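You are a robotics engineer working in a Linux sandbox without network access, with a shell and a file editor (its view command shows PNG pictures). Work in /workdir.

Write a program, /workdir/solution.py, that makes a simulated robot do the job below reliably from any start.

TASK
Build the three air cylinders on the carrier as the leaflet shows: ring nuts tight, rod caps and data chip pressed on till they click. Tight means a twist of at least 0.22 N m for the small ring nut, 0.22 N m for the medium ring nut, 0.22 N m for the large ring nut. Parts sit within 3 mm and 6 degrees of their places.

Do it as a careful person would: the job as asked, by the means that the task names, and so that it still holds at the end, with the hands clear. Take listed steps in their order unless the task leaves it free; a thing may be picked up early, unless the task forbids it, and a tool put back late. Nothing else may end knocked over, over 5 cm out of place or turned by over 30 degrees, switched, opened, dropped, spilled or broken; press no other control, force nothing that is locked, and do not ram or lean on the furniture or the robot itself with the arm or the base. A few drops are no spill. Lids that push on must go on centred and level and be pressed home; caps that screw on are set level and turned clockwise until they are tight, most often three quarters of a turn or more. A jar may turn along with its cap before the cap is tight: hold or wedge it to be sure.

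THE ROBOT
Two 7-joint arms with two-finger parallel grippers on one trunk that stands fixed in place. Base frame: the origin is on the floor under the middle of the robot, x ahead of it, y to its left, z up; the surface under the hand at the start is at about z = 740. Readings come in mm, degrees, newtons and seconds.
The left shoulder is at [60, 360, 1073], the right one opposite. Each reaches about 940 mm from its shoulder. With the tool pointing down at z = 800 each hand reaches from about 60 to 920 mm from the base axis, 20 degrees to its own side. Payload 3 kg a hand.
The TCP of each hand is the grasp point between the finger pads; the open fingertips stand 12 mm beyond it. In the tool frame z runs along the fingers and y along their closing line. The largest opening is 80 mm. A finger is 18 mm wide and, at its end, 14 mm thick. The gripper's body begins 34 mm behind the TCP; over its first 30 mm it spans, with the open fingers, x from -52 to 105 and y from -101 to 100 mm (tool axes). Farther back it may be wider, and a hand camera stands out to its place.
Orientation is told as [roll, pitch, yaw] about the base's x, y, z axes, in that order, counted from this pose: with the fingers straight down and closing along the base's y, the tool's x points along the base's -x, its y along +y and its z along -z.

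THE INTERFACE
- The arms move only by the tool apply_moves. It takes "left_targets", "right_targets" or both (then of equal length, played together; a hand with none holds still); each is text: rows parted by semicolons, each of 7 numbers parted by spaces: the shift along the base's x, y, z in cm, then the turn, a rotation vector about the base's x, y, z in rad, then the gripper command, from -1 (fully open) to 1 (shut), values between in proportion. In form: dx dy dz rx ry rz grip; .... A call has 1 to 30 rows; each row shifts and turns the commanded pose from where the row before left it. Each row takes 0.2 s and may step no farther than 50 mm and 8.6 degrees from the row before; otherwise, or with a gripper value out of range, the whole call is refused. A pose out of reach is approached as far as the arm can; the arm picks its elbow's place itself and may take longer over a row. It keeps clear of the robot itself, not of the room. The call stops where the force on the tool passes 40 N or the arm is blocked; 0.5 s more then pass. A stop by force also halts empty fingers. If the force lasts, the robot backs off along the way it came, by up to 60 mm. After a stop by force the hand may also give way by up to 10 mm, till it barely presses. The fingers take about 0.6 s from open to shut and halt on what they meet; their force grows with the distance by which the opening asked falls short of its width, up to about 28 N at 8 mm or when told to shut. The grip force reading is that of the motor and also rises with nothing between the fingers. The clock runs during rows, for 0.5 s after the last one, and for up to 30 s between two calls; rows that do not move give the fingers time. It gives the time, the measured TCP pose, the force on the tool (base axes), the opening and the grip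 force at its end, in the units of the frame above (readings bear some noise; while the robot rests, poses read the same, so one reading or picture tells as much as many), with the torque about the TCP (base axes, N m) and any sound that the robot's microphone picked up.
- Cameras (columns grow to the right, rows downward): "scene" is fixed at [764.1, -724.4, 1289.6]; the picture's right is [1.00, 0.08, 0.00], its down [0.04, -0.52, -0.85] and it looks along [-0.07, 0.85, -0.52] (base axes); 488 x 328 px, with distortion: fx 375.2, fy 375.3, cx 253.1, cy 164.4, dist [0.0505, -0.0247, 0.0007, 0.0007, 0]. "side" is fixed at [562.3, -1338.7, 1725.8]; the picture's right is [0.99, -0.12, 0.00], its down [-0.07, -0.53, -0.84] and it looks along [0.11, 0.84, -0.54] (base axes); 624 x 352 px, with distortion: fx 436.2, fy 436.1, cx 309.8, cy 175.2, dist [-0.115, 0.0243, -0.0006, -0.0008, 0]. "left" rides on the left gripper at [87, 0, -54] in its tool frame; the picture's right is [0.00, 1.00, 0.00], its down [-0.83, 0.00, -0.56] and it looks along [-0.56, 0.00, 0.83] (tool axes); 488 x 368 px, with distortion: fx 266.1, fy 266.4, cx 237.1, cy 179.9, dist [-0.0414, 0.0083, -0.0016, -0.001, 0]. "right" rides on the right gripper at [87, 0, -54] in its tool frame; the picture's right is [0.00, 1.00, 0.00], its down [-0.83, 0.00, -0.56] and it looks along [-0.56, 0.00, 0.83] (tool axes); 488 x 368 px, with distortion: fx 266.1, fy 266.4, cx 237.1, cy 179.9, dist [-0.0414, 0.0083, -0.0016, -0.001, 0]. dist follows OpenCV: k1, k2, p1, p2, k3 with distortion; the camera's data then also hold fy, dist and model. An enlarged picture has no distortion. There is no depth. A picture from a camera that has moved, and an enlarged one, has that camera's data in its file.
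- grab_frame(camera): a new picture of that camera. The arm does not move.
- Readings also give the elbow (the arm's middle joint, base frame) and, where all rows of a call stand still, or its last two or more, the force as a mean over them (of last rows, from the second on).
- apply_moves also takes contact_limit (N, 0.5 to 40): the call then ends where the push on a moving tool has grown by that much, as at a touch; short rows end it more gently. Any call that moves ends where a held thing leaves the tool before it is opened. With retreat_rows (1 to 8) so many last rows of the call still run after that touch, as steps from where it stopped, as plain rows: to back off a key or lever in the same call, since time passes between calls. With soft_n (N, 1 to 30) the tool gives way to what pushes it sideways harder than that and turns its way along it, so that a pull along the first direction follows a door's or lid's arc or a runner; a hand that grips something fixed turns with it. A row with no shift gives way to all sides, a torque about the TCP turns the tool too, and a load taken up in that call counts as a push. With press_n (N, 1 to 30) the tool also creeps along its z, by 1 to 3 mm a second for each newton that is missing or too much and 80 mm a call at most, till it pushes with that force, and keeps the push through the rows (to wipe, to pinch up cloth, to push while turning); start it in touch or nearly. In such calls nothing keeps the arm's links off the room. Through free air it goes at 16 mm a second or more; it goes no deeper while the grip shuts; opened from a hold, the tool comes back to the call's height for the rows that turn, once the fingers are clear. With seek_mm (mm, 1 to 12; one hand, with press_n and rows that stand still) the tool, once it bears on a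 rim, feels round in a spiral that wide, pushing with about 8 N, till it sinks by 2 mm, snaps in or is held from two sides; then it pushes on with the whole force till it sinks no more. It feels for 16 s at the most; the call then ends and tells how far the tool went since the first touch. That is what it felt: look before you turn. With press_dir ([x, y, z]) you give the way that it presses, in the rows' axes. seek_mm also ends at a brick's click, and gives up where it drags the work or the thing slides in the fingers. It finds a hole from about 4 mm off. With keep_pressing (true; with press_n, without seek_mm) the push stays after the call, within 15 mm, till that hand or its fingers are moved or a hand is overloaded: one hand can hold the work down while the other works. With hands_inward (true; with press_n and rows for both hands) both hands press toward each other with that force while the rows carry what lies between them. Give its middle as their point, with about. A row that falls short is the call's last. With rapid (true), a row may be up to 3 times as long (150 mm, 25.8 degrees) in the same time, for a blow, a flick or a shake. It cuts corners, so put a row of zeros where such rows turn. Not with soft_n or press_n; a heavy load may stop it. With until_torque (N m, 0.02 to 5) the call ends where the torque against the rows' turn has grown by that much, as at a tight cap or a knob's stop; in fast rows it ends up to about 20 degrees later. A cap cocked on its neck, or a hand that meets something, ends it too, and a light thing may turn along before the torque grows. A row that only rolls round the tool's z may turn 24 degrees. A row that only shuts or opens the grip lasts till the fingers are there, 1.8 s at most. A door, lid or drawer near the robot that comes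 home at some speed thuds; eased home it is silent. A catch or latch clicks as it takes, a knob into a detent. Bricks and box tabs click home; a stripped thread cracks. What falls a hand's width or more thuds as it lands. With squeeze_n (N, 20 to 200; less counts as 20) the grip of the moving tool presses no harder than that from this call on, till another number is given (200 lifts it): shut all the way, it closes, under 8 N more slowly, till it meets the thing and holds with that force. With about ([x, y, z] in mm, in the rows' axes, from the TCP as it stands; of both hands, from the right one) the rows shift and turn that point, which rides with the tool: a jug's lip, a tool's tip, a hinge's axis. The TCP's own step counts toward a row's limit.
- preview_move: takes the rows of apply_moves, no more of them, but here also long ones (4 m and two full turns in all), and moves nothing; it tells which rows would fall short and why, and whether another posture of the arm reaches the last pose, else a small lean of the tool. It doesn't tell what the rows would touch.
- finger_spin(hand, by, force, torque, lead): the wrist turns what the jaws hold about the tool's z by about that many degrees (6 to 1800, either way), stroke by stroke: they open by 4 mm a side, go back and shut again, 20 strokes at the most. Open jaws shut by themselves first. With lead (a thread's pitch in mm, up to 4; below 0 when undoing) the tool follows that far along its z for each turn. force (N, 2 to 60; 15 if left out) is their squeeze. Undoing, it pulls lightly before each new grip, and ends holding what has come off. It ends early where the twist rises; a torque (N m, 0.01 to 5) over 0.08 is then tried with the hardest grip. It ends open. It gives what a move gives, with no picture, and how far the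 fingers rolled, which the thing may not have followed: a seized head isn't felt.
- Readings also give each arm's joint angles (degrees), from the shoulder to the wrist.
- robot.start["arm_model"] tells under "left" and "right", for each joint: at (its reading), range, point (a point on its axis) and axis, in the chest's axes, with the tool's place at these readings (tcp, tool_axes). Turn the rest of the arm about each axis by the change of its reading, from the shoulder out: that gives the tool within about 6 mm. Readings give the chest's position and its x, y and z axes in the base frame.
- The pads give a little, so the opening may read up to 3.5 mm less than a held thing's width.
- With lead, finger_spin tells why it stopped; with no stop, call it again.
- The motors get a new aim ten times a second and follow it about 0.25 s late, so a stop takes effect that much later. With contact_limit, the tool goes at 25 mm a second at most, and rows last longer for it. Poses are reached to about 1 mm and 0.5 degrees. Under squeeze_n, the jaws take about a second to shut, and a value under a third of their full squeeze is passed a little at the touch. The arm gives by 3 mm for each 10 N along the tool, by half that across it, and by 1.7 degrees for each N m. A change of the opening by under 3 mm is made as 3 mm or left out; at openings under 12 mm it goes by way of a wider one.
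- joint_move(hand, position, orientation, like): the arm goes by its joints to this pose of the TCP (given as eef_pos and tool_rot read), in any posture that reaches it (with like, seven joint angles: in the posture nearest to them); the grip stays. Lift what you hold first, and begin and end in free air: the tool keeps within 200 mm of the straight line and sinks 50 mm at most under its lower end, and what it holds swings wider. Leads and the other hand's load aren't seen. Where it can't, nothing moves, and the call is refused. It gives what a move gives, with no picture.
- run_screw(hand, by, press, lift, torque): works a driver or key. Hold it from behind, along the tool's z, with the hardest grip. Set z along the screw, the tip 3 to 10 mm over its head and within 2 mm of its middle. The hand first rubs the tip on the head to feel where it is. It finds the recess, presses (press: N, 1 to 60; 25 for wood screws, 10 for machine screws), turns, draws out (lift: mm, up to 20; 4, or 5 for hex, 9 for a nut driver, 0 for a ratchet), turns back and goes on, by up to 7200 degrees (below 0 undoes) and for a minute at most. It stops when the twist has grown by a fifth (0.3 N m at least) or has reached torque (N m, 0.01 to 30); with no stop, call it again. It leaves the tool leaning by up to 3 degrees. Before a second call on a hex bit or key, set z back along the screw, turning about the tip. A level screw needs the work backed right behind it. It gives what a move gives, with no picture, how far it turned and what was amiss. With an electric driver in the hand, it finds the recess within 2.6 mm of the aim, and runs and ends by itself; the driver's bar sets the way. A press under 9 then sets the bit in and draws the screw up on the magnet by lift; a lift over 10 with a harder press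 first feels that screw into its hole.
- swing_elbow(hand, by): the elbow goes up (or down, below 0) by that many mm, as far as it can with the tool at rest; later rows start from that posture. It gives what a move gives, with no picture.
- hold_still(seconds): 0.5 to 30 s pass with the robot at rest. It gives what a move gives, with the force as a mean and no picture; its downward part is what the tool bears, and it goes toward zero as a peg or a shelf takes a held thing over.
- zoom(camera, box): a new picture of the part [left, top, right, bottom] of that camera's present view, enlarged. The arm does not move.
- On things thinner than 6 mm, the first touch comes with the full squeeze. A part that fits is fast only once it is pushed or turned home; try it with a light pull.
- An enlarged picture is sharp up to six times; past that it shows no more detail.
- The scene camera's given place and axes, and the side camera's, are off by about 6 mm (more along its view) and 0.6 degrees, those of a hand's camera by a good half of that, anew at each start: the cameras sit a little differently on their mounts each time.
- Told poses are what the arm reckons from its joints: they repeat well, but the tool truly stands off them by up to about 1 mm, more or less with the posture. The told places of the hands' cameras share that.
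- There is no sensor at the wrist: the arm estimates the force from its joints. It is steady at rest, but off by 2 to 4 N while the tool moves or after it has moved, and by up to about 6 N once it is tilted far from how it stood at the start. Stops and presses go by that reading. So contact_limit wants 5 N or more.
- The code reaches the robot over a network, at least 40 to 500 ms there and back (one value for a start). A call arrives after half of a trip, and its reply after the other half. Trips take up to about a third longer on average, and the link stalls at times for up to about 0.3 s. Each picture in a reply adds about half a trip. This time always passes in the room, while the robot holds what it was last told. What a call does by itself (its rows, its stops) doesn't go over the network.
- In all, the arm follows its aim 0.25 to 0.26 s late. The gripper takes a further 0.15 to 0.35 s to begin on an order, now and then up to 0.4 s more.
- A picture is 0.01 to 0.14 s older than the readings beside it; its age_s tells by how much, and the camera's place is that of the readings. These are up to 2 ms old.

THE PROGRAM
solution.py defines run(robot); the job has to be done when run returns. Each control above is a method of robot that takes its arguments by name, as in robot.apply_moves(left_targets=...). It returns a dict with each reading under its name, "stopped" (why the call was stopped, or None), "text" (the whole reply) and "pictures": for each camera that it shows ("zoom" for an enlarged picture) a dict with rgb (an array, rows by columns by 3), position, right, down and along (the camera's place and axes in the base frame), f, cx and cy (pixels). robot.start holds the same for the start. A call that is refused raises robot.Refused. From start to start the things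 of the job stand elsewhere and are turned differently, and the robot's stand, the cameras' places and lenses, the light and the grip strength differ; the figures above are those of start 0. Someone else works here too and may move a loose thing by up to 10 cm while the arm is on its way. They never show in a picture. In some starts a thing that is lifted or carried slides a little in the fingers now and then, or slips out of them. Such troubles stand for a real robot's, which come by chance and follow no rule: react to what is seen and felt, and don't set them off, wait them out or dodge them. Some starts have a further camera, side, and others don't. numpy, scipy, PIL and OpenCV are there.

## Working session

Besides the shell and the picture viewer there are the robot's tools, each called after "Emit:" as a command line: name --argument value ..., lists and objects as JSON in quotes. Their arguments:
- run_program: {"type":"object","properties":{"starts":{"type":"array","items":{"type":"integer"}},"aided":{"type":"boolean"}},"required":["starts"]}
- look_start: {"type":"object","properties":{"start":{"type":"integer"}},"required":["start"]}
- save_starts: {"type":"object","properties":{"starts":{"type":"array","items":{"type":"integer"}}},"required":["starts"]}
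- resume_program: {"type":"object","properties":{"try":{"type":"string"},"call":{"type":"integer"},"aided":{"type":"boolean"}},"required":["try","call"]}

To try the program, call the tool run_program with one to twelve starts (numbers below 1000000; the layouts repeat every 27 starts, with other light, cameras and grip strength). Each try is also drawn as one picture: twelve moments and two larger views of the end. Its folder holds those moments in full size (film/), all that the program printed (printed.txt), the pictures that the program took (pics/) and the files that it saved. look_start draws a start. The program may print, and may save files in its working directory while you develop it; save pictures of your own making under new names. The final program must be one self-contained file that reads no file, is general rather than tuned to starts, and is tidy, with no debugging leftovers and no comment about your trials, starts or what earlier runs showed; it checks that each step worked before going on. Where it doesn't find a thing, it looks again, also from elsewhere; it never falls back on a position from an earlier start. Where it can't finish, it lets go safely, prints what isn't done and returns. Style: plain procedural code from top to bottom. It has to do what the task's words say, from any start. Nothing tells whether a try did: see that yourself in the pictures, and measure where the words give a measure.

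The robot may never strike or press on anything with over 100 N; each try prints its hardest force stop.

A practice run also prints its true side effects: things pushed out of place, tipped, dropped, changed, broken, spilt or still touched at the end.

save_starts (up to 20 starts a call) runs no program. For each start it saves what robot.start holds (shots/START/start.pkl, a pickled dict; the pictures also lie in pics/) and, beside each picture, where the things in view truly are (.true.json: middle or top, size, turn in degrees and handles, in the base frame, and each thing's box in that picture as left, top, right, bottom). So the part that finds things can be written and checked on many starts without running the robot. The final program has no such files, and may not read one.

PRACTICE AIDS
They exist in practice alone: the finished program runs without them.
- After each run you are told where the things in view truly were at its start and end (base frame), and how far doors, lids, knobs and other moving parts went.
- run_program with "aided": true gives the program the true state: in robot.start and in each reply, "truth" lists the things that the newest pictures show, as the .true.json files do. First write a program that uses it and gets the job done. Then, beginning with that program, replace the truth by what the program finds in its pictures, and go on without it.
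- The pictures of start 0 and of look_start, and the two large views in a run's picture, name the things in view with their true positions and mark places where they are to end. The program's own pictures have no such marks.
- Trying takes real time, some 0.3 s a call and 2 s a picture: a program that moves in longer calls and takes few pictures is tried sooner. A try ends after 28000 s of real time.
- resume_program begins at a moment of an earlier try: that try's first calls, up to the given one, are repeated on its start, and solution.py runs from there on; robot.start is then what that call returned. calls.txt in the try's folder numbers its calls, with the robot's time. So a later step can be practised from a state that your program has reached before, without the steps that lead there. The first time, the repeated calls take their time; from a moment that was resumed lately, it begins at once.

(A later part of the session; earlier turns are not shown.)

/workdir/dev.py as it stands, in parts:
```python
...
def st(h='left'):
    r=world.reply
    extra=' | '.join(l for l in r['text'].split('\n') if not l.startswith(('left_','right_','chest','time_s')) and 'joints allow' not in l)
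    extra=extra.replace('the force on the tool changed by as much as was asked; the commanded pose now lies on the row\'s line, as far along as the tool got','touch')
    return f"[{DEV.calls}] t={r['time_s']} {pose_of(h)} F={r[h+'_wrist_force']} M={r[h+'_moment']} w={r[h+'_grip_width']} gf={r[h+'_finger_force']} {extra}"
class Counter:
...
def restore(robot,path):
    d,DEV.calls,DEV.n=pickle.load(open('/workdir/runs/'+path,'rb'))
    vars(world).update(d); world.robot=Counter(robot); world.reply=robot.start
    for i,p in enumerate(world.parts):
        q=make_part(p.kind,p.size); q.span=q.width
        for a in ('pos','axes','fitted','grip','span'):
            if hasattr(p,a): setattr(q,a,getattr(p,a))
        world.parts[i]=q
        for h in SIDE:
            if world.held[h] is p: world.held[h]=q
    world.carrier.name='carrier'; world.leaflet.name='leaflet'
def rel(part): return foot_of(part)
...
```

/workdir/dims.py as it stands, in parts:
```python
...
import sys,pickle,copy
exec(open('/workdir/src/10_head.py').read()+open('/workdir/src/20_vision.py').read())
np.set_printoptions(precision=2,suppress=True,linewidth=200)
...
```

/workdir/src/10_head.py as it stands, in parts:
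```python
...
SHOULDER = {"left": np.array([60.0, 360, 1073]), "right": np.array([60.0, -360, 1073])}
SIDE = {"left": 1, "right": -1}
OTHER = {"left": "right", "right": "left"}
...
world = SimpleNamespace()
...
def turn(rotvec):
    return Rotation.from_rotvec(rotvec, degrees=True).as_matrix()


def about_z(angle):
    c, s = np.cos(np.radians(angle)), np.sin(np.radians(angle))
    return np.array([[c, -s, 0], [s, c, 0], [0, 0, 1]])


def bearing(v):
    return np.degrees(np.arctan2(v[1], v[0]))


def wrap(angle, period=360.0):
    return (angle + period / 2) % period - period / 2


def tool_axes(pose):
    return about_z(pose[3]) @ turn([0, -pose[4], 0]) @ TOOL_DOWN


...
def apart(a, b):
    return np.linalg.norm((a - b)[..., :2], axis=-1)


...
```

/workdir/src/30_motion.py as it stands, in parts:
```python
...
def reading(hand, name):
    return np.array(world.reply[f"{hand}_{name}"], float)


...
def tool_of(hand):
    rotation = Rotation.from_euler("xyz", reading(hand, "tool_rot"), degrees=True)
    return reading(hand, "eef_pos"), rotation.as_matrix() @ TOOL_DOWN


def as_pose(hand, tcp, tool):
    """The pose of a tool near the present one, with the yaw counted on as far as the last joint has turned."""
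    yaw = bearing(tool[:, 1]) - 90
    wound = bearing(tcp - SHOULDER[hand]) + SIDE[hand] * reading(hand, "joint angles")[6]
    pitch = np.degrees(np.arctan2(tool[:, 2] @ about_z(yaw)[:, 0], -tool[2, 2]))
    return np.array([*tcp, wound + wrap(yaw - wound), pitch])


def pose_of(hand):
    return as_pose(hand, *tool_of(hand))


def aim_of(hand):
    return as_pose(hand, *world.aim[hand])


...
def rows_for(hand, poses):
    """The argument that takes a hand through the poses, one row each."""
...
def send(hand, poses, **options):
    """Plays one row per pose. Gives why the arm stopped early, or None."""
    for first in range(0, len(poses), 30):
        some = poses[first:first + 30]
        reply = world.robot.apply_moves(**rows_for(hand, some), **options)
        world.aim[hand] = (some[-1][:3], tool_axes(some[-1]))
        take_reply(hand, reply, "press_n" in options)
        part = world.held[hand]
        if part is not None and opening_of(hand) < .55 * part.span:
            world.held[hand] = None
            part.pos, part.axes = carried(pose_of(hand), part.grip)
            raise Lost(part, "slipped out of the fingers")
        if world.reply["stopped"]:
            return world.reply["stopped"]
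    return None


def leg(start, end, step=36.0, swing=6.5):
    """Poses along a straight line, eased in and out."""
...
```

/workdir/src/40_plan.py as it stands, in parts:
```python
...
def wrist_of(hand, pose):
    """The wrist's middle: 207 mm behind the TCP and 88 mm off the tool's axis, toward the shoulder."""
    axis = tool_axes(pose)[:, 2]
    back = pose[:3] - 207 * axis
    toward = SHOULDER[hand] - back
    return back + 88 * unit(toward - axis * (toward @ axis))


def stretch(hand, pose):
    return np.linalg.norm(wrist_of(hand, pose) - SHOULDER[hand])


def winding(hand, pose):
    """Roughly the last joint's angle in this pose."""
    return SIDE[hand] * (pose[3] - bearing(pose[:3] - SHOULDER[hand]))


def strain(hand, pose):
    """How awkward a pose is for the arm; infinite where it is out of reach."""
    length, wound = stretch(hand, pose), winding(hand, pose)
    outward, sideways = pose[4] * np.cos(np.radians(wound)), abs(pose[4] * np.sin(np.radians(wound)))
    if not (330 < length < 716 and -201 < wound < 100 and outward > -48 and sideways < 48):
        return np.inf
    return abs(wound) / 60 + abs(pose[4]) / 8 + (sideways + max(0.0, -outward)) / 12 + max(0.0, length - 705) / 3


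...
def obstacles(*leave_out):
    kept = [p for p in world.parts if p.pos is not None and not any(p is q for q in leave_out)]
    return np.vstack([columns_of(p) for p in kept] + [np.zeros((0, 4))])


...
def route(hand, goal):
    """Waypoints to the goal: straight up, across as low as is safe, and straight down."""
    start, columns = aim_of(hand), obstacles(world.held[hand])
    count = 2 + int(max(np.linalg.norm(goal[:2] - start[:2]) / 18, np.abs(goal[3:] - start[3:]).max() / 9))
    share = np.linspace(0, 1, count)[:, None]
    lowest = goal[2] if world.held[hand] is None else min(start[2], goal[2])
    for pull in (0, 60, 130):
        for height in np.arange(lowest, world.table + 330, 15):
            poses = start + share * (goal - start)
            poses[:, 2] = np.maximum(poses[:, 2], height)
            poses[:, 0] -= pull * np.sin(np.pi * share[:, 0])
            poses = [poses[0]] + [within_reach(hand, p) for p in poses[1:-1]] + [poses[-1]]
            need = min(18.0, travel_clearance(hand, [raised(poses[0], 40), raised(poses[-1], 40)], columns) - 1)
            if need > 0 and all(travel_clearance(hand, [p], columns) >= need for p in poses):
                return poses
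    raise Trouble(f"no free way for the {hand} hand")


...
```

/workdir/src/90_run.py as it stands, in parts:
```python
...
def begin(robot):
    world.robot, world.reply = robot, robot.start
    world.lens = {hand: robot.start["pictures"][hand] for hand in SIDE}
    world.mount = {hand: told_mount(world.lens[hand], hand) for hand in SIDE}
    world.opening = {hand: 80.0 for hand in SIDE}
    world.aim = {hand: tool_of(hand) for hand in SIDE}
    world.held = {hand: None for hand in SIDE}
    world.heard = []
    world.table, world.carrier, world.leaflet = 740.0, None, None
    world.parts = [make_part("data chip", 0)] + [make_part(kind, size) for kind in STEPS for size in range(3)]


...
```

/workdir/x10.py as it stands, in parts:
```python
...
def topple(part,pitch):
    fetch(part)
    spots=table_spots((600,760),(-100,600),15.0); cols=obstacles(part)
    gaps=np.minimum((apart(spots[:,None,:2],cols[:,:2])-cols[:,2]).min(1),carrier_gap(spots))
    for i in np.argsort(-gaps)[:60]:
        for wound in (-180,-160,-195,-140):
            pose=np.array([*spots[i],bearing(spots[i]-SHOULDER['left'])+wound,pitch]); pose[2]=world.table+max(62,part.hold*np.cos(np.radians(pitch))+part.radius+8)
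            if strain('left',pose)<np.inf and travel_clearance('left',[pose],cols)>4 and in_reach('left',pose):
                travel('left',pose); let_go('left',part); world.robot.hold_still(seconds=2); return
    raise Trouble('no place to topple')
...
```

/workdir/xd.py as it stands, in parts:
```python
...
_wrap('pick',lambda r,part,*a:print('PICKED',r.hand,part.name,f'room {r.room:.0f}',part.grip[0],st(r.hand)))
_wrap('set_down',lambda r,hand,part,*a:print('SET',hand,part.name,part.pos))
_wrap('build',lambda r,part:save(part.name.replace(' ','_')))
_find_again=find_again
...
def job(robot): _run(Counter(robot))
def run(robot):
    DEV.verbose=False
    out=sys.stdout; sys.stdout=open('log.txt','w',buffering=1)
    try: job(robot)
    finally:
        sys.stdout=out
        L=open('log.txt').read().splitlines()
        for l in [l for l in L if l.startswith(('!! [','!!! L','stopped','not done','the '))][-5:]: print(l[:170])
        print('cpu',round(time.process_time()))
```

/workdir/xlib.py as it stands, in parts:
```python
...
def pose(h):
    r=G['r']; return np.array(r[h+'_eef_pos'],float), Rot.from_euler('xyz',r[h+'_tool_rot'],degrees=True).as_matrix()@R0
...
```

```bash
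cd /workdir && python3 - <<'EOF'
def sub(path,a,b):
    s=open(path).read(); assert s.count(a)==1,(path,a,s.count(a)); open(path,'w').write(s.replace(a,b))
M='src/30_motion.py'
sub(M,'''    """The pose of a tool near the present one, with the yaw counted on as far as the last joint has turned."""
    yaw = bearing(tool[:, 1]) - 90
    wound = bearing(tcp - SHOULDER[hand]) + SIDE[hand] * reading(hand, "joint angles")[6]
    pitch = np.degrees(np.arctan2(tool[:, 2] @ about_z(yaw)[:, 0], -tool[2, 2]))
    return np.array([*tcp, wound + wrap(yaw - wound), pitch])
''','''    """The pose of a tool near the present one, with the yaw counted on past half a turn."""
    yaw = world.yaw[hand] + wrap(bearing(tool[:, 1]) - 90 - world.yaw[hand])
    return np.array([*tcp, yaw, np.degrees(np.arctan2(tool[:, 2] @ about_z(yaw)[:, 0], -tool[2, 2]))])
''')
sub(M,'''    for first in range(0, len(poses), 30):
        some = poses[first:first + 30]
        reply = world.robot.apply_moves(**rows_for(hand, some), **options)
        world.aim[hand] = (some[-1][:3], tool_axes(some[-1]))
''','''    for first in range(0, len(poses), 20):
        some = leg(aim_of(hand), poses[first], 45, 8) + poses[first + 1:first + 20]
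        reply = world.robot.apply_moves(**rows_for(hand, some), **options)
        world.aim[hand], world.yaw[hand] = (some[-1][:3], tool_axes(some[-1])), some[-1][3]
''')
P='src/40_plan.py'
sub(P,'''    if not (330 < length < 716 and -201 < wound < 100 and outward > -48 and sideways < 48):
        return np.inf
    return abs(wound) / 60 + abs(pose[4]) / 8 + (sideways + max(0.0, -outward)) / 12 + max(0.0, length - 705) / 3
''','''    if not (330 < length < 716 and -201 < wound < 100 - .7 * sideways and outward > -48):
        return np.inf
    drop = (SHOULDER[hand] - wrist_of(hand, pose))[2]
    bend = np.degrees(np.arccos(drop / length) - np.arccos((length + 47520 / length) / 786)) - 12 - outward
    awkward = abs(wound) / 60 + abs(pose[4]) / 8 + (sideways + max(0.0, -outward)) / 12 + max(0.0, length - 705) / 3
    return awkward + max(0.0, -bend) / 3 if bend > -24 else np.inf
''')
sub(P,'''    """Waypoints to the goal: straight up, across as low as is safe, and straight down."""
    start, columns = aim_of(hand), obstacles(world.held[hand])
    count = 2 + int(max(np.linalg.norm(goal[:2] - start[:2]) / 18, np.abs(goal[3:] - start[3:]).max() / 9))
    share = np.linspace(0, 1, count)[:, None]
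    lowest''','''    """Waypoints across to the goal, as low as is safe; the hand makes wide turns with its fingers down."""
    start, columns = aim_of(hand), obstacles(world.held[hand])
    turns = np.array([start[3:], goal[3:]])
    if abs(goal[3] - start[3]) > 45:
        turns = np.array([start[3:], [start[3], 0], [goal[3], 0], goal[3:]])
    turned = np.cumsum([0, *np.linalg.norm(np.diff(turns, axis=0), axis=1) + 1e-6])
    share = np.linspace(0, 1, 2 + int(max(apart(goal, start) / 18, turned[-1] / 9)))
    line = start + share[:, None] * (goal - start)
    line[:, 3:] = np.stack([np.interp(share * turned[-1], turned, angle) for angle in turns.T], 1)
    lowest''')
sub(P,'''            poses = start + share * (goal - start)
''','''            poses = line.copy()
''')
sub(P,"np.sin(np.pi * share[:, 0])","np.sin(np.pi * share)")
sub('src/90_run.py','''    world.aim = {hand: tool_of(hand) for hand in SIDE}
''','''    world.aim = {hand: tool_of(hand) for hand in SIDE}
    world.yaw = {hand: 0.0 for hand in SIDE}
''')
sub('dev.py',"w={r[h+'_grip_width']}","j={[round(v) for v in r[h+'_joint angles']]} w={r[h+'_grip_width']}")
sub('dev.py',"    world.carrier.name='carrier'","    if not hasattr(world,'yaw'): world.yaw={h:SIDE[h]*reading(h,'joint angles')[6] for h in SIDE}\n    world.carrier.name='carrier'")
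sub('x10.py',"for wound in (-180,-160,-195,-140):","for wound in (-90,-75,-105,-60):")
sub('xd.py',"print('SET',hand,part.name,part.pos))","print('SET',hand,part.name,part.pos))\n_wrap('let_go',lambda r,hand,part,*a:print('LETGO',hand,'tilt',round(np.degrees(np.arccos(min(1,part.axes[2,2])))),'wound',round(winding(hand,pose_of(hand))),st(hand)))")
EOF
grep -n "^def send" -A22 src/30_motion.py; ./mk.sh dev.py xd.py x10.py; python3 seq1.py 7 11 18 2 5
```

```text
54:def send(hand, poses, **options):
55-    """Plays one row per pose. Gives why the arm stopped early, or None."""
56-    for first in range(0, len(poses), 20):
57-        some = leg(aim_of(hand), poses[first], 45, 8) + poses[first + 1:first + 20]
58-        reply = world.robot.apply_moves(**rows_for(hand, some), **options)
59-        world.aim[hand], world.yaw[hand] = (some[-1][:3], tool_axes(some[-1])), some[-1][3]
60-        take_reply(hand, reply, "press_n" in options)
61-        part = world.held[hand]
62-        if part is not None and opening_of(hand) < .55 * part.span:
63-            world.held[hand] = None
64-            part.pos, part.axes = carried(pose_of(hand), part.grip)
65-            raise Lost(part, "slipped out of the fingers")
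66-        if world.reply["stopped"]:
67-            return world.reply["stopped"]
68-    return None
69-
70-
71-def leg(start, end, step=36.0, swing=6.5):
72-    """Poses along a straight line, eased in and out."""
73-    change = end - start
74-    length = max(np.linalg.norm(change[:3]) / step, np.hypot(change[3], change[4]) / swing)
75-    count = int(np.ceil(length))
76-    weights = np.ones(max(count, 1)) if count < 2 else np.array([.4, *np.ones(count - 1), .45, .15])
1730 solution.py
world attrs never set: set()
7 4s mbarrel:r p12 w-0 r24 s702; snut:r p0 w-0 r23 s666; lnut:r p0 w-0 r30 s609; mcap:r p0 w-0 r30 s676; lcap:l p-50 w-200 r6 s710 | FIT []
11 12s dchip:l p0 w-128 r2 s575; mbarrel:l p32 w-0 r17 s715; lbush:l p12 w0 r30 s704; snut:r p12 w-0 r30 s675; lnut:r p0 w-0 r30 s559; mcap:r p12 w-0 r30 s707 | FIT []
18 4s mbarrel:l p-42 w-176 r17 s713; mspring:r p12 w-32 r12 s707; snut:r p12 w-24 r24 s696; lnut:r p0 w16 r30 s552; scap:r p0 w-0 r30 s589; mcap:r p12 w-0 r30 s674 | FIT []
2 4s mbarrel:r p12 w-0 r17 s683; lbarrel:r p0 w-0 r28 s655; lbush:l p22 w-8 r30 s703; snut:r p0 w-0 r24 s694; lnut:r p0 w24 r28 s594; scap:r p0 w-24 r25 s620; mcap:r p0 w-0 r30 s590; lcap:l p-42 w-176 r27 s711 | FIT []
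5 4s mbarrel:r p0 w-0 r30 s679; mspring:r p0 w56 r13 s591; snut:r p-32 w-184 r16 s709; lnut:r p0 w-0 r26 s589; scap:r p0 w-0 r30 s512; mcap:r p0 w-0 r30 s638 | FIT []
```

```bash
cd /workdir && python3 - <<'EOF'
def sub(path,a,b):
    s=open(path).read(); assert s.count(a)==1,(path,a,s.count(a)); open(path,'w').write(s.replace(a,b))
M='src/30_motion.py'
sub(M,"range(0, len(poses), 20)","range(0, len(poses), 24)"); sub(M,"first + 20]","first + 24]")
P='src/40_plan.py'
sub(P,'''    drop = (SHOULDER[hand] - wrist_of(hand, pose))[2]
    bend = np.degrees(np.arccos(drop / length) - np.arccos((length + 47520 / length) / 786)) - 12 - outward
''','''    bend = forearm_slope(hand, pose) - outward
''')
sub(P,'''def winding(hand, pose):''','''def forearm_slope(hand, pose):
    """The forearm's angle from the vertical, with the elbow up."""
    length, drop = stretch(hand, pose), (SHOULDER[hand] - wrist_of(hand, pose))[2]
    at_wrist = np.arccos((length ** 2 + FOREARM ** 2 - UPPER_ARM ** 2) / (2 * length * FOREARM))
    return np.degrees(np.arccos(drop / length) - at_wrist) - 12


def winding(hand, pose):''')
sub('src/10_head.py','''SIDE = {''','''UPPER_ARM, FOREARM = 327.0, 393.0
SIDE = {''')
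sub('xd.py','''    try: job(robot)
''','''    try: job(robot)
    except Exception:
        import traceback; traceback.print_exc(file=sys.stdout); print('stopped: CRASH',repr(sys.exc_info()[1]))
''')
sub('xd.py',"'wound',round(winding(hand,pose_of(hand)))","'wound',round(winding(hand,pose_of(hand))),'bend',round(forearm_slope(hand,pose_of(hand))-pose_of(hand)[4]*np.cos(np.radians(winding(hand,pose_of(hand)))))")
EOF
./mk.sh dev.py xd.py x10.py
```

```text
1739 solution.py
world attrs never set: set()
```

Emit:
run_program --starts '[0,1,2,3]' --aided true

```text
start 0: the program ran to its end; ended at 436 s after 250 calls; force stops 0; side effects: none; picture: runs/027_start0/film.png
truly, at the start (base frame, mm): small barrel middle [730.0, 349.0, 771.0], turned -114.0 degrees; small piston middle [665.0, -43.0, 788.0], turned -95.0 degrees; small spring middle [735.0, 577.0, 757.0], turned -88.0 degrees; small guide bush middle [759.0, 526.0, 751.0], turned -73.0 degrees; medium barrel middle [810.0, -78.0, 771.0], turned -101.0 degrees; medium piston middle [574.0, 393.0, 788.0], turned -87.0 degrees; medium spring middle [611.0, -137.0, 757.0], turned -117.0 degrees; medium guide bush middle [844.0, 375.0, 751.0], turned -64.0 degrees; large barrel middle [730.0, -55.0, 771.0], turned -71.0 degrees; large piston middle [615.0, 301.0, 788.0], turned -109.0 degrees; large spring middle [574.0, -81.0, 757.0], turned -110.0 degrees; large guide bush middle [828.0, 451.0, 751.0], turned -91.0 degrees; small ring nut middle [796.0, -169.0, 748.0], turned -102.0 degrees; small rod cap middle [683.0, -194.0, 748.0], turned -94.0 degrees; medium ring nut middle [659.0, 550.0, 748.0], turned -84.0 degrees; medium rod cap middle [790.0, -250.0, 748.0],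 turned -113.0 degrees
truly, at the end (base frame, mm): small barrel middle [730.0, 349.0, 771.0], turned -114.0 degrees; small piston middle [574.0, -196.0, 788.0], turned -109.0 degrees; small spring middle [619.0, 59.0, 757.0], turned 176.0 degrees; small guide bush middle [665.0, 404.0, 751.0], turned 14.0 degrees; medium barrel middle [810.0, -78.0, 771.0], turned -101.0 degrees; medium piston middle [574.0, 393.0, 788.0], turned -87.0 degrees; medium spring middle [611.0, -137.0, 757.0], turned -117.0 degrees; medium guide bush middle [844.0, 375.0, 751.0], turned -64.0 degrees; large barrel middle [730.0, -55.0, 771.0], turned -71.0 degrees; large piston middle [615.0, 301.0, 788.0], turned -109.0 degrees; large spring middle [574.0, -81.0, 757.0], turned -110.0 degrees; large guide bush middle [828.0, 451.0, 751.0], turned -91.0 degrees; small ring nut middle [796.0, -169.0, 748.0], turned -102.0 degrees; small rod cap middle [683.0, -194.0, 748.0], turned -94.0 degrees; medium ring nut middle [659.0, 550.0, 748.0], turned -84.0 degrees; medium rod cap middle [790.0, -250.0, 748.0], turned -113.0 degrees
!!! LOST small spring [624.24  58.81 798.14] [69] t=106.5 [ 599.1   35.1  832.4 -135.9  -85.1] F=[-2.3, -0.4, -0.4] M=[-0.01, 0.08, 0.12] j=[47, 50, 4, 99, -86, 90, -31] 
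!!! LOST large rod cap [605.75 231.46 800.28] [127] t=215.5 [ 600.7  214.4  832.7 -104.8  -84.9] F=[-1.5, -2.1, -0.6] M=[0.04, 0.06, 0.02] j=[33, 49, 4, 101, -71, 98, -27
!!! LOST small guide bush [618.42   5.66 798.14] [168] t=294.1 [ 600.8    -8.6   831.2  -139.49  -84.9 ] F=[-2.8, -0.7, -0.5] M=[0.09, 0.11, 0.03] j=[47, 53, 6, 93, -89, 
!!! LOST small guide bush [663.48 404.24 753.79] [223] t=388.9 [661.6 400.  790.6  64.2 -52. ] F=[0.3, 0.1, -0.5] M=[-0.19, 0.0, -0.23] j=[-16, 54, 1, 81, 36, 86, 32] w=4
cpu 61

start 1: the program ran to its end; ended at 190 s after 135 calls; force stops 0; side effects: none; picture: runs/027_start1/film.png
truly, at the start (base frame, mm): small barrel middle [797.0, 371.0, 771.0], turned -75.0 degrees; small piston middle [610.0, -71.0, 788.0], turned -100.0 degrees; small spring middle [700.0, 429.0, 757.0], turned -96.0 degrees; small guide bush middle [600.0, 457.0, 751.0], turned -118.0 degrees; medium barrel middle [771.0, -36.0, 771.0], turned -98.0 degrees; medium piston middle [554.0, 277.0, 788.0], turned -56.0 degrees; medium spring middle [654.0, -66.0, 757.0], turned -61.0 degrees; medium guide bush middle [635.0, 366.0, 751.0], turned -66.0 degrees; large barrel middle [632.0, 37.0, 771.0], turned -83.0 degrees; large piston middle [721.0, 372.0, 788.0], turned -119.0 degrees; large spring middle [601.0, -178.0, 757.0], turned -119.0 degrees; large guide bush middle [830.0, 440.0, 751.0], turned -102.0 degrees; small ring nut middle [858.0, -120.0, 748.0], turned -54.0 degrees; small rod cap middle [553.0, -143.0, 748.0], turned -67.0 degrees; medium ring nut middle [602.0, 551.0, 748.0], turned -97.0 degrees; medium rod cap middle [813.0, -203.0, 748.0], turned -59.0 degrees
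truly, at the end (base frame, mm): small barrel middle [797.0, 371.0, 771.0], turned -75.0 degrees; small piston middle [610.0, -71.0, 788.0], turned -100.0 degrees; small spring middle [700.0, 429.0, 757.0], turned -96.0 degrees; small guide bush middle [600.0, 457.0, 751.0], turned -118.0 degrees; medium barrel middle [613.0, 151.0, 771.0], turned -100.0 degrees; medium piston middle [554.0, 277.0, 788.0], turned -56.0 degrees; medium spring middle [654.0, -66.0, 757.0], turned -61.0 degrees; medium guide bush middle [635.0, 366.0, 751.0], turned -66.0 degrees; large barrel middle [632.0, 37.0, 771.0], turned -83.0 degrees; large piston middle [721.0, 371.0, 788.0], turned -119.0 degrees; large spring middle [601.0, -178.0, 757.0], turned -119.0 degrees; large guide bush middle [830.0, 440.0, 751.0], turned -102.0 degrees; small ring nut middle [858.0, -120.0, 748.0], turned -54.0 degrees; small rod cap middle [553.0, -143.0, 748.0], turned -67.0 degrees; medium ring nut middle [602.0, 551.0, 748.0], turned -97.0 degrees; medium rod cap middle [813.0, -203.0, 748.0], turned -59.0 degrees
!!! LOST data chip [640.29 247.58 799.32] [67] t=91.8 [ 630.6  228.8  832.  -117.9  -85. ] F=[0.0, 1.5, -1.2] M=[0.09, -0.04, -0.25] j=[34, 46, -1, 108, -82, 87, -26] w=2
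cpu 28

start 2: the program ran to its end; ended at 227 s after 139 calls; force stops 0; side effects: none; picture: runs/027_start2/film.png
truly, at the start (base frame, mm): small barrel middle [828.0, 378.0, 771.0], turned -71.0 degrees; small piston middle [583.0, 5.0, 788.0], turned -107.0 degrees; small spring middle [691.0, 492.0, 757.0], turned -100.0 degrees; small guide bush middle [627.0, 417.0, 751.0], turned -83.0 degrees; medium barrel middle [815.0, -77.0, 771.0], turned -108.0 degrees; medium piston middle [717.0, 324.0, 788.0], turned -83.0 degrees; medium spring middle [622.0, -157.0, 757.0], turned -77.0 degrees; medium guide bush middle [763.0, 444.0, 751.0], turned -95.0 degrees; large barrel middle [740.0, -70.0, 771.0], turned -87.0 degrees; large piston middle [643.0, 291.0, 788.0], turned -93.0 degrees; large spring middle [592.0, -70.0, 757.0], turned -75.0 degrees; large guide bush middle [911.0, 370.0, 751.0], turned -113.0 degrees; small ring nut middle [814.0, -184.0, 748.0], turned -84.0 degrees; small rod cap middle [722.0, -138.0, 748.0], turned -101.0 degrees; medium ring nut middle [650.0, 571.0, 748.0], turned -101.0 degrees; medium rod cap middle [705.0, -187.0, 748.0], turned -96.0 degrees
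truly, at the end (base frame, mm): 
!!! LOST medium ring nut [598.38 610.06 800.58] [97] t=145.8 [601.4 588.7 831.4 -81.7 -84.9] F=[4.0, -0.5, -5.2] M=[0.61, -0.01, 0.43] j=[16, 48, -21, 108, -71, 76, -29] 
cpu 37

start 3: the program ran to its end; ended at 223 s after 122 calls; force stops 0; side effects: none; picture: runs/027_start3/film.png
truly, at the start (base frame, mm): small barrel middle [893.0, 348.0, 771.0], turned -68.0 degrees; small piston middle [580.0, -14.0, 788.0], turned -92.0 degrees; small spring middle [766.0, 493.0, 757.0], turned -99.0 degrees; small guide bush middle [647.0, 449.0, 751.0], turned -97.0 degrees; medium barrel middle [803.0, -49.0, 771.0], turned -88.0 degrees; medium piston middle [647.0, 358.0, 788.0], turned -76.0 degrees; medium spring middle [673.0, -173.0, 757.0], turned -114.0 degrees; medium guide bush middle [711.0, 462.0, 751.0], turned -114.0 degrees; large barrel middle [715.0, -38.0, 771.0], turned -84.0 degrees; large piston middle [727.0, 376.0, 788.0], turned -90.0 degrees; large spring middle [570.0, -73.0, 757.0], turned -127.0 degrees; large guide bush middle [860.0, 427.0, 751.0], turned -90.0 degrees; small ring nut middle [795.0, -116.0, 748.0], turned -79.0 degrees; small rod cap middle [561.0, -161.0, 748.0], turned -120.0 degrees; medium ring nut middle [648.0, 588.0, 748.0], turned -67.0 degrees; medium rod cap middle [830.0, -269.0, 748.0], turned -55.0 degrees
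truly, at the end (base frame, mm): small barrel middle [904.0, 280.0, 757.0], turned 99.0 degrees; small piston middle [627.0, -52.0, 749.0], turned -132.0 degrees; small spring middle [766.0, 493.0, 757.0], turned -99.0 degrees; small guide bush middle [647.0, 449.0, 751.0], turned -97.0 degrees; medium barrel middle [803.0, -49.0, 771.0], turned -88.0 degrees; medium piston middle [647.0, 358.0, 788.0], turned -76.0 degrees; medium spring middle [673.0, -173.0, 757.0], turned -114.0 degrees; medium guide bush middle [711.0, 462.0, 751.0], turned -114.0 degrees; large barrel middle [715.0, -38.0, 771.0], turned -84.0 degrees; large piston middle [727.0, 376.0, 788.0], turned -90.0 degrees; large spring middle [570.0, -73.0, 757.0], turned -127.0 degrees; large guide bush middle [860.0, 426.0, 751.0], turned -87.0 degrees; small ring nut middle [795.0, -116.0, 748.0], turned -79.0 degrees; small rod cap middle [634.0, 195.0, 748.0], turned -109.0 degrees; medium ring nut middle [648.0, 588.0, 748.0], turned -67.0 degrees; medium rod cap middle [830.0, -269.0, 748.0], turned -55.0 degrees
!! [94] moved small piston [580. -14. 788.] -> [627. -52. 749.] {'size': [24.0, 24.0, 96.0], 'yaw': -132.0, 'tilt': 95, 'foot_top_z': [728.0, 770.0]}
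!!! LOST small rod cap [602.06 276.1  798.83] [98] t=172.8 [ 598.6  259.7  831.9 -100.4  -84.7] F=[-0.6, 1.7, -3.6] M=[0.48, -0.02, -0.4] j=[36, 48, -4, 104, -66, 93, -28
cpu 39
```

```bash
cd /workdir && for i in 0 1 2 3; do echo "== $i"; cat runs/027_start$i/sum.txt; tail -15 runs/027_start$i/log.txt; done; cat x10.py
```

```text
== 0
@@ toppled small spring [624.0, 58.0, 757.0] tilt 0
@@ found [623.89  59.16 756.12] tilt 0
@@ righted small spring [619.0, 59.0, 757.0] tilt 0
@@ toppled large rod cap None
@@ found [591.48 228.66 748.52] tilt 0
@@ righted large rod cap None
@@ toppled small guide bush [605.0, -9.0, 753.0] tilt 116
@@ found [605.92  -7.98 753.3 ] tilt 116
@@ righted small guide bush [665.0, 404.0, 751.0] tilt 0
   fit 95 medium guide bush sup=0.17 pos=[667.6  412.6  762.02] d=[-1.4  1.6 -0. ] tilt=[ 0. -0.] yaw=2.6
   fit 96 large guide bush sup=0.10 pos=[666.17 403.28 740.02] d=[-1.33  1.28 -0.  ] tilt=[0. 0.] yaw=180.0
   fit 97 large guide bush sup=0.24 pos=[648.68 417.57 763.64] d=[ 0.77 -0.53  0.  ] tilt=[ 23.88 -36.98] yaw=122.9
   fit 98 large guide bush sup=0.14 pos=[667.76 404.09 762.02] d=[0.26 2.09 0.  ] tilt=[-0. -0.] yaw=-0.0
!! LOOKED ROUND [663.48 404.24 753.79]
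!!! FOUND small guide bush [668.1  411.54 751.02] [-0. -0.  1.]
SET left small guide bush [668.1  411.54 740.02]
   fit 99 small guide bush sup=0.95 pos=[668.07 410.83 740.02] d=[-0.03 -0.71  0.  ] tilt=[-0.  0.] yaw=-176.9
   fit 100 small guide bush sup=1.00 pos=[667.7  410.45 740.02] d=[-0.11  0.13  0.  ] tilt=[-0.  0.] yaw=-176.9
   fit 101 small guide bush (held) sup=1.00 pos=[667.89 409.98 754.93] d=[ 0.41 -0.23 -0.28] tilt=[0.04 0.15] yaw=-176.9
PICKED left small guide bush room 10 [ 0.45  0.06 24.37] [242] t=418.9 [668.3 409.8 779.3 -27.2  -0. ] F=[0.2, -0.8, -4.6] M=[-0.01, 0.05, -0.08] j=[-5, 37, 1, 112, 0, 31, -32] w=17.9 gf=27.9 
   fit 102 small guide bush (held) sup=1.00 pos=[664.35 403.86 755.35] d=[0.11 0.03 0.22] tilt=[ 0.32 -0.06] yaw=34.9
LETGO left tilt 0 wound -180 bend 31 [249] t=435.5 [ 663.3  403.5  794.8 -175.4   -0.2] F=[1.2, -0.5, -1.8] M=[0.0, 0.2, -0.12] j=[-31, 39, 27, 113, -30, 35, -160] w=29.2 gf=0.1 
SET left small guide bush [664.25 403.82 740.02]
@@ righted small guide bush [665.0, 404.0, 751.0] tilt 0
== 1
@@ toppled data chip None
@@ found [650.72 266.6  748.81] tilt 0
@@ righted data chip None
@@ TROUBLE neither hand can get at the medium barrel [613.0, 151.0, 771.0] tilt 0
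@@ TROUBLE no place to topple [721.0, 371.0, 804.0] tilt 0
   fit 15 medium barrel sup=0.89 pos=[769.79 -35.03 740.31] d=[ 0.27  0.11 -0.  ] tilt=[-0.  0.] yaw=171.9
   fit 16 medium barrel (held) sup=0.91 pos=[769.99 -34.99 754.55] d=[ 0.2  -0.06 -0.26] tilt=[0.11 0.35] yaw=171.7
PICKED right medium barrel room 30 [ 0.62 -0.21 57.05] [103] t=151.7 [770.6 -34.6 811.6  24.3  -0.1] F=[-0.4, 0.8, -1.8] M=[-0.13, 0.04, -0.15] j=[22, 64, 5, 56, -5, 60, 2] w=39.4 gf=28.0 
   fit 17 medium barrel (held) sup=0.88 pos=[613.34 151.26 753.93] d=[ 0.03 -0.01  0.08] tilt=[-0.09  0.43] yaw=170.0
LETGO right tilt 0 wound 20 bend 55 [109] t=163.8 [613.7 151.9 825.6  22.6  -0.1] F=[-0.3, 0.0, -0.2] M=[0.06, 0.01, -0.09] j=[38, 55, 7, 71, -7, 55, 23] w=50.2 gf=0.0 
SET right medium barrel [612.94 151.12 740.31]
@@ TROUBLE neither hand can get at the medium barrel [613.0, 151.0, 771.0] tilt 0
== state trouble122 at call 122
   fit 18 large piston sup=0.86 pos=[721.31 371.82 740.31] d=[ 0.17 -0.59  0.  ] tilt=[0. 0.] yaw=-161.7
   fit 19 large piston sup=0.87 pos=[721.32 370.95 740.32] d=[-0.01  0.45  0.  ] tilt=[0. 0.] yaw=-161.7
   fit 20 large piston (held) sup=0.89 pos=[721.44 370.79 755.39] d=[-0.28 -0.07  0.37] tilt=[ 0.   -0.07] yaw=-161.7
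PICKED left large piston room 29 [-0.39  0.64 87.01] [132] t=185.5 [721.2 370.6 842.4   1.2  -0.1] F=[-0.8, -1.9, -2.8] M=[0.17, 0.08, -0.2] j=[9, 37, -11, 101, 10, 43, -6] w=15.7 gf=27.8 
@@ TROUBLE no place to topple [721.0, 371.0, 804.0] tilt 0
== state trouble133 at call 133
LETGO left tilt 0 wound 0 bend 45 [135] t=189.8 [720.3 371.2 873.3   1.2  -0.1] F=[-0.2, -1.5, -0.4] M=[0.09, 0.08, -0.2] j=[10, 34, -12, 101, 10, 46, -6] w=25.5 gf=0.0 
== 2
@@ TROUBLE neither hand can get at the medium rod cap [656.0, -105.0, 748.0] tilt 0
@@ toppled medium ring nut [604.0, 570.0, 748.0] tilt 180
@@ found [604.32 570.73 747.87] tilt 0
@@ righted medium ring nut None
@@ TROUBLE the left arm was stopped on its way (stopped in row 8 (left hand): the arm was blocked (hand on something outside); the commanded pose is now the measured one) None
PICKED left medium ring nut room 25 [ 1.   -0.25 20.57] [113] t=185.0 [605.4 568.5 775.6  21.3   0.2] F=[-0.2, -1.7, -1.9] M=[0.11, -0.02, 0.07] j=[-2, 36, -17, 118, 21, 29, -14] w=47.2 gf=20.1 
   fit 29 medium ring nut (held) sup=0.65 pos=[609.71 570.29 753.85] d=[ 0.03  0.   -0.08] tilt=[0.18 0.15] yaw=168.3
   fit 30 medium ring nut (held) sup=0.65 pos=[609.73 570.3  753.83] d=[ 0.05  0.01 -0.1 ] tilt=[0.15 0.14] yaw=168.3
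LETGO left tilt 0 wound 0 bend 29 [119] t=195.2 [610.8 570.6 790.2  20.7  -0.1] F=[1.0, 0.2, 0.1] M=[-0.11, 0.08, 0.03] j=[-2, 35, -18, 117, 20, 31, -14] w=59.0 gf=0.0 
SET left medium ring nut [610.35 569.9  739.87]
@@ righted medium ring nut None
   fit 31 large spring sup=0.83 pos=[591.74 -70.29 739.87] d=[-0.35  0.18 -0.  ] tilt=[-0. -0.] yaw=-144.6
   fit 32 large spring sup=0.84 pos=[591.76 -70.07 739.87] d=[-0.23 -0.01 -0.  ] tilt=[-0. -0.] yaw=-144.6
   fit 33 large spring (held) sup=0.88 pos=[592.52 -71.5  754.19] d=[ 0.66 -0.74 -0.88] tilt=[-0.14  0.17] yaw=-144.6
PICKED left large spring room 25 [-1.3  -0.16 34.01] [131] t=212.7 [591.8 -70.4 788.2 -47.2  -0. ] F=[-0.6, -0.1, 0.5] M=[-0.18, -0.09, 0.03] j=[38, 46, 2, 94, -2, 40, -7] w=24.1 gf=20.0 
!  [134] stopped in row 8 (left hand): the arm was blocked (hand on something outside); the commanded pose is now the m []
@@ TROUBLE the left arm was stopped on its way (stopped in row 8 (left hand): the arm was blocked (hand on something outside); the commanded pose is now the measured one) None
== state trouble137 at call 137
!  [138] None ['heard: thud']
LETGO left tilt 85 wound -90 bend 34 [139] t=227.0 [ 646.7   153.1   894.7  -109.01  -85.1 ] F=[4.0, 0.6, -4.8] M=[0.35, -0.25, 0.38] j=[52, 50, -16, 92, -62, 91, -41] w=34.2 gf=0.0 the left wrist leant on something, up to 7 N | stops so far: 1
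== 3
@@ TROUBLE the small barrel slipped out of the fingers [904.0, 280.0, 757.0] tilt 91
@@ TROUBLE the large guide bush slipped out of the fingers [860.0, 426.0, 751.0] tilt 0
@@ toppled small rod cap [636.0, 199.0, 748.0] tilt 180
@@ found [637.89 199.38 748.14] tilt 0
@@ righted small rod cap [634.0, 195.0, 748.0] tilt 180
   fit 32 small ring nut sup=0.13 pos=[626.44 194.52 755.64] d=[0.94 2.02 0.  ] tilt=[-0. -0.] yaw=-22.1
   fit 33 small rod cap sup=1.00 pos=[637.89 199.38 739.64] d=[ 0.39 -0.62  0.  ] tilt=[ 0. -0.] yaw=160.7
   fit 34 small rod cap sup=0.87 pos=[644.11 197.16 748.6 ] d=[ 1.6  -0.01  0.  ] tilt=[-53.97  19.23] yaw=160.1
   fit 35 small rod cap sup=0.79 pos=[636.41 199.9  756.64] d=[ 0.41 -0.1  -0.  ] tilt=[0. 0.] yaw=-19.4
!! LOOKED ROUND [602.06 276.1  798.83]
!!! FOUND small rod cap [637.89 199.38 748.14] [ 0. -0.  1.]
@@ found [637.89 199.38 748.14] tilt 0
   fit 36 small rod cap sup=0.76 pos=[637.81 198.14 739.64] d=[-0.08 -1.24  0.  ] tilt=[ 0. -0.] yaw=160.7
   fit 37 small rod cap sup=0.81 pos=[638.11 196.92 739.64] d=[ 0.56 -0.31  0.  ] tilt=[ 0. -0.] yaw=160.7
   fit 38 small rod cap (held) sup=0.81 pos=[638.78 196.6  754.57] d=[ 0.05 -0.01  0.04] tilt=[0.7  0.22] yaw=160.7
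PICKED left small rod cap room 30 [-2.43 -0.16 17.23] [115] t=211.4 [636.5 197.5 771.8 -15.5  -0. ] F=[-0.6, 0.5, -1.2] M=[-0.12, 0.09, -0.02] j=[14, 37, 2, 115, -2, 28, 1] w=17.3 gf=41.7 
   fit 39 small rod cap (held) sup=0.81 pos=[636.08 194.86 754.08] d=[-0.02 -0.   -0.08] tilt=[ 1.4 -0.2] yaw=160.2
LETGO left tilt 1 wound 0 bend 30 [121] t=222.3 [633.7 195.8 786.  -16.   -0.2] F=[-0.3, -1.2, -0.9] M=[0.15, 0.03, -0.06] j=[14, 35, 2, 116, -2, 30, 1] w=28.1 gf=0.2 
SET left small rod cap [636.32 194.88 739.64]
@@ righted small rod cap [634.0, 195.0, 748.0] tilt 180
def truth_of(name):
    for cam in ('left','right','scene'):
        for t in world.robot.grab_frame(camera=cam).get('truth',[]):
            if t['name']==name: return f"{t['centre']} tilt {t['tilt']}"
def topple(part,pitch):
    fetch(part)
    spots=table_spots((600,760),(-100,600),15.0); cols=obstacles(part)
    gaps=np.minimum((apart(spots[:,None,:2],cols[:,:2])-cols[:,2]).min(1),carrier_gap(spots))
    for i in np.argsort(-gaps)[:60]:
        for wound in (-90,-75,-105,-60):
            pose=np.array([*spots[i],bearing(spots[i]-SHOULDER['left'])+wound,pitch]); pose[2]=world.table+max(62,part.hold*np.cos(np.radians(pitch))+part.radius+8)
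            if strain('left',pose)<np.inf and travel_clearance('left',[pose],cols)>4 and in_reach('left',pose):
                travel('left',pose); let_go('left',part); world.robot.hold_still(seconds=2); return
    raise Trouble('no place to topple')
PLAN={0:['small spring','large rod cap','small guide bush'],1:['data chip','medium barrel','large piston'],2:['medium rod cap','medium ring nut','large spring'],
      3:['small barrel','large guide bush','small rod cap'],4:['medium spring','large barrel','small ring nut'],8:['medium piston','large ring nut','medium guide bush']}
def job(robot):
    k=int(os.getcwd().split('start')[-1]); begin(Counter(robot)); survey()
    for name in PLAN[k%27]:
        part=P(name)
        try:
            topple(part,-85); print('@@ toppled',name,truth_of(name))
            find_again(part); print('@@ found',middle(part),'tilt',round(np.degrees(np.arccos(part.axes[2,2]))))
            if len(part.tilts)==3 and abs(part.axes[2,2])<.2:
                fetch(part); print('@@ righted',truth_of(name)); topple(part,-85); find_again(part); print('@@ toppled again',truth_of(name),'found',round(np.degrees(np.arccos(part.axes[2,2]))))
                if abs(part.axes[2,2])<.2:
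                    m=middle(part); part.axes=about_z(180)@part.axes; part.pos=m-part.axes[:,2]*part.height/2
                    g=pick(part,grasps(part)); set_down(g.hand,part); print('@@ inverted',truth_of(name),'found',round(np.degrees(np.arccos(part.axes[2,2]))))
            fetch(part); set_down('left',part); print('@@ righted',name,truth_of(name))
        except Trouble as t:
            print('@@ TROUBLE',t,truth_of(name)); save(f'trouble{DEV.calls}')
            for h in SIDE:
                if world.held[h] is not None: let_go(h,world.held[h])
            if part.pos is None: world.parts=[p for p in world.parts if p is not part]
    sys.stdout.flush()
    open('sum.txt','w').write(''.join(l for l in open('log.txt') if l.startswith('@@')))
```

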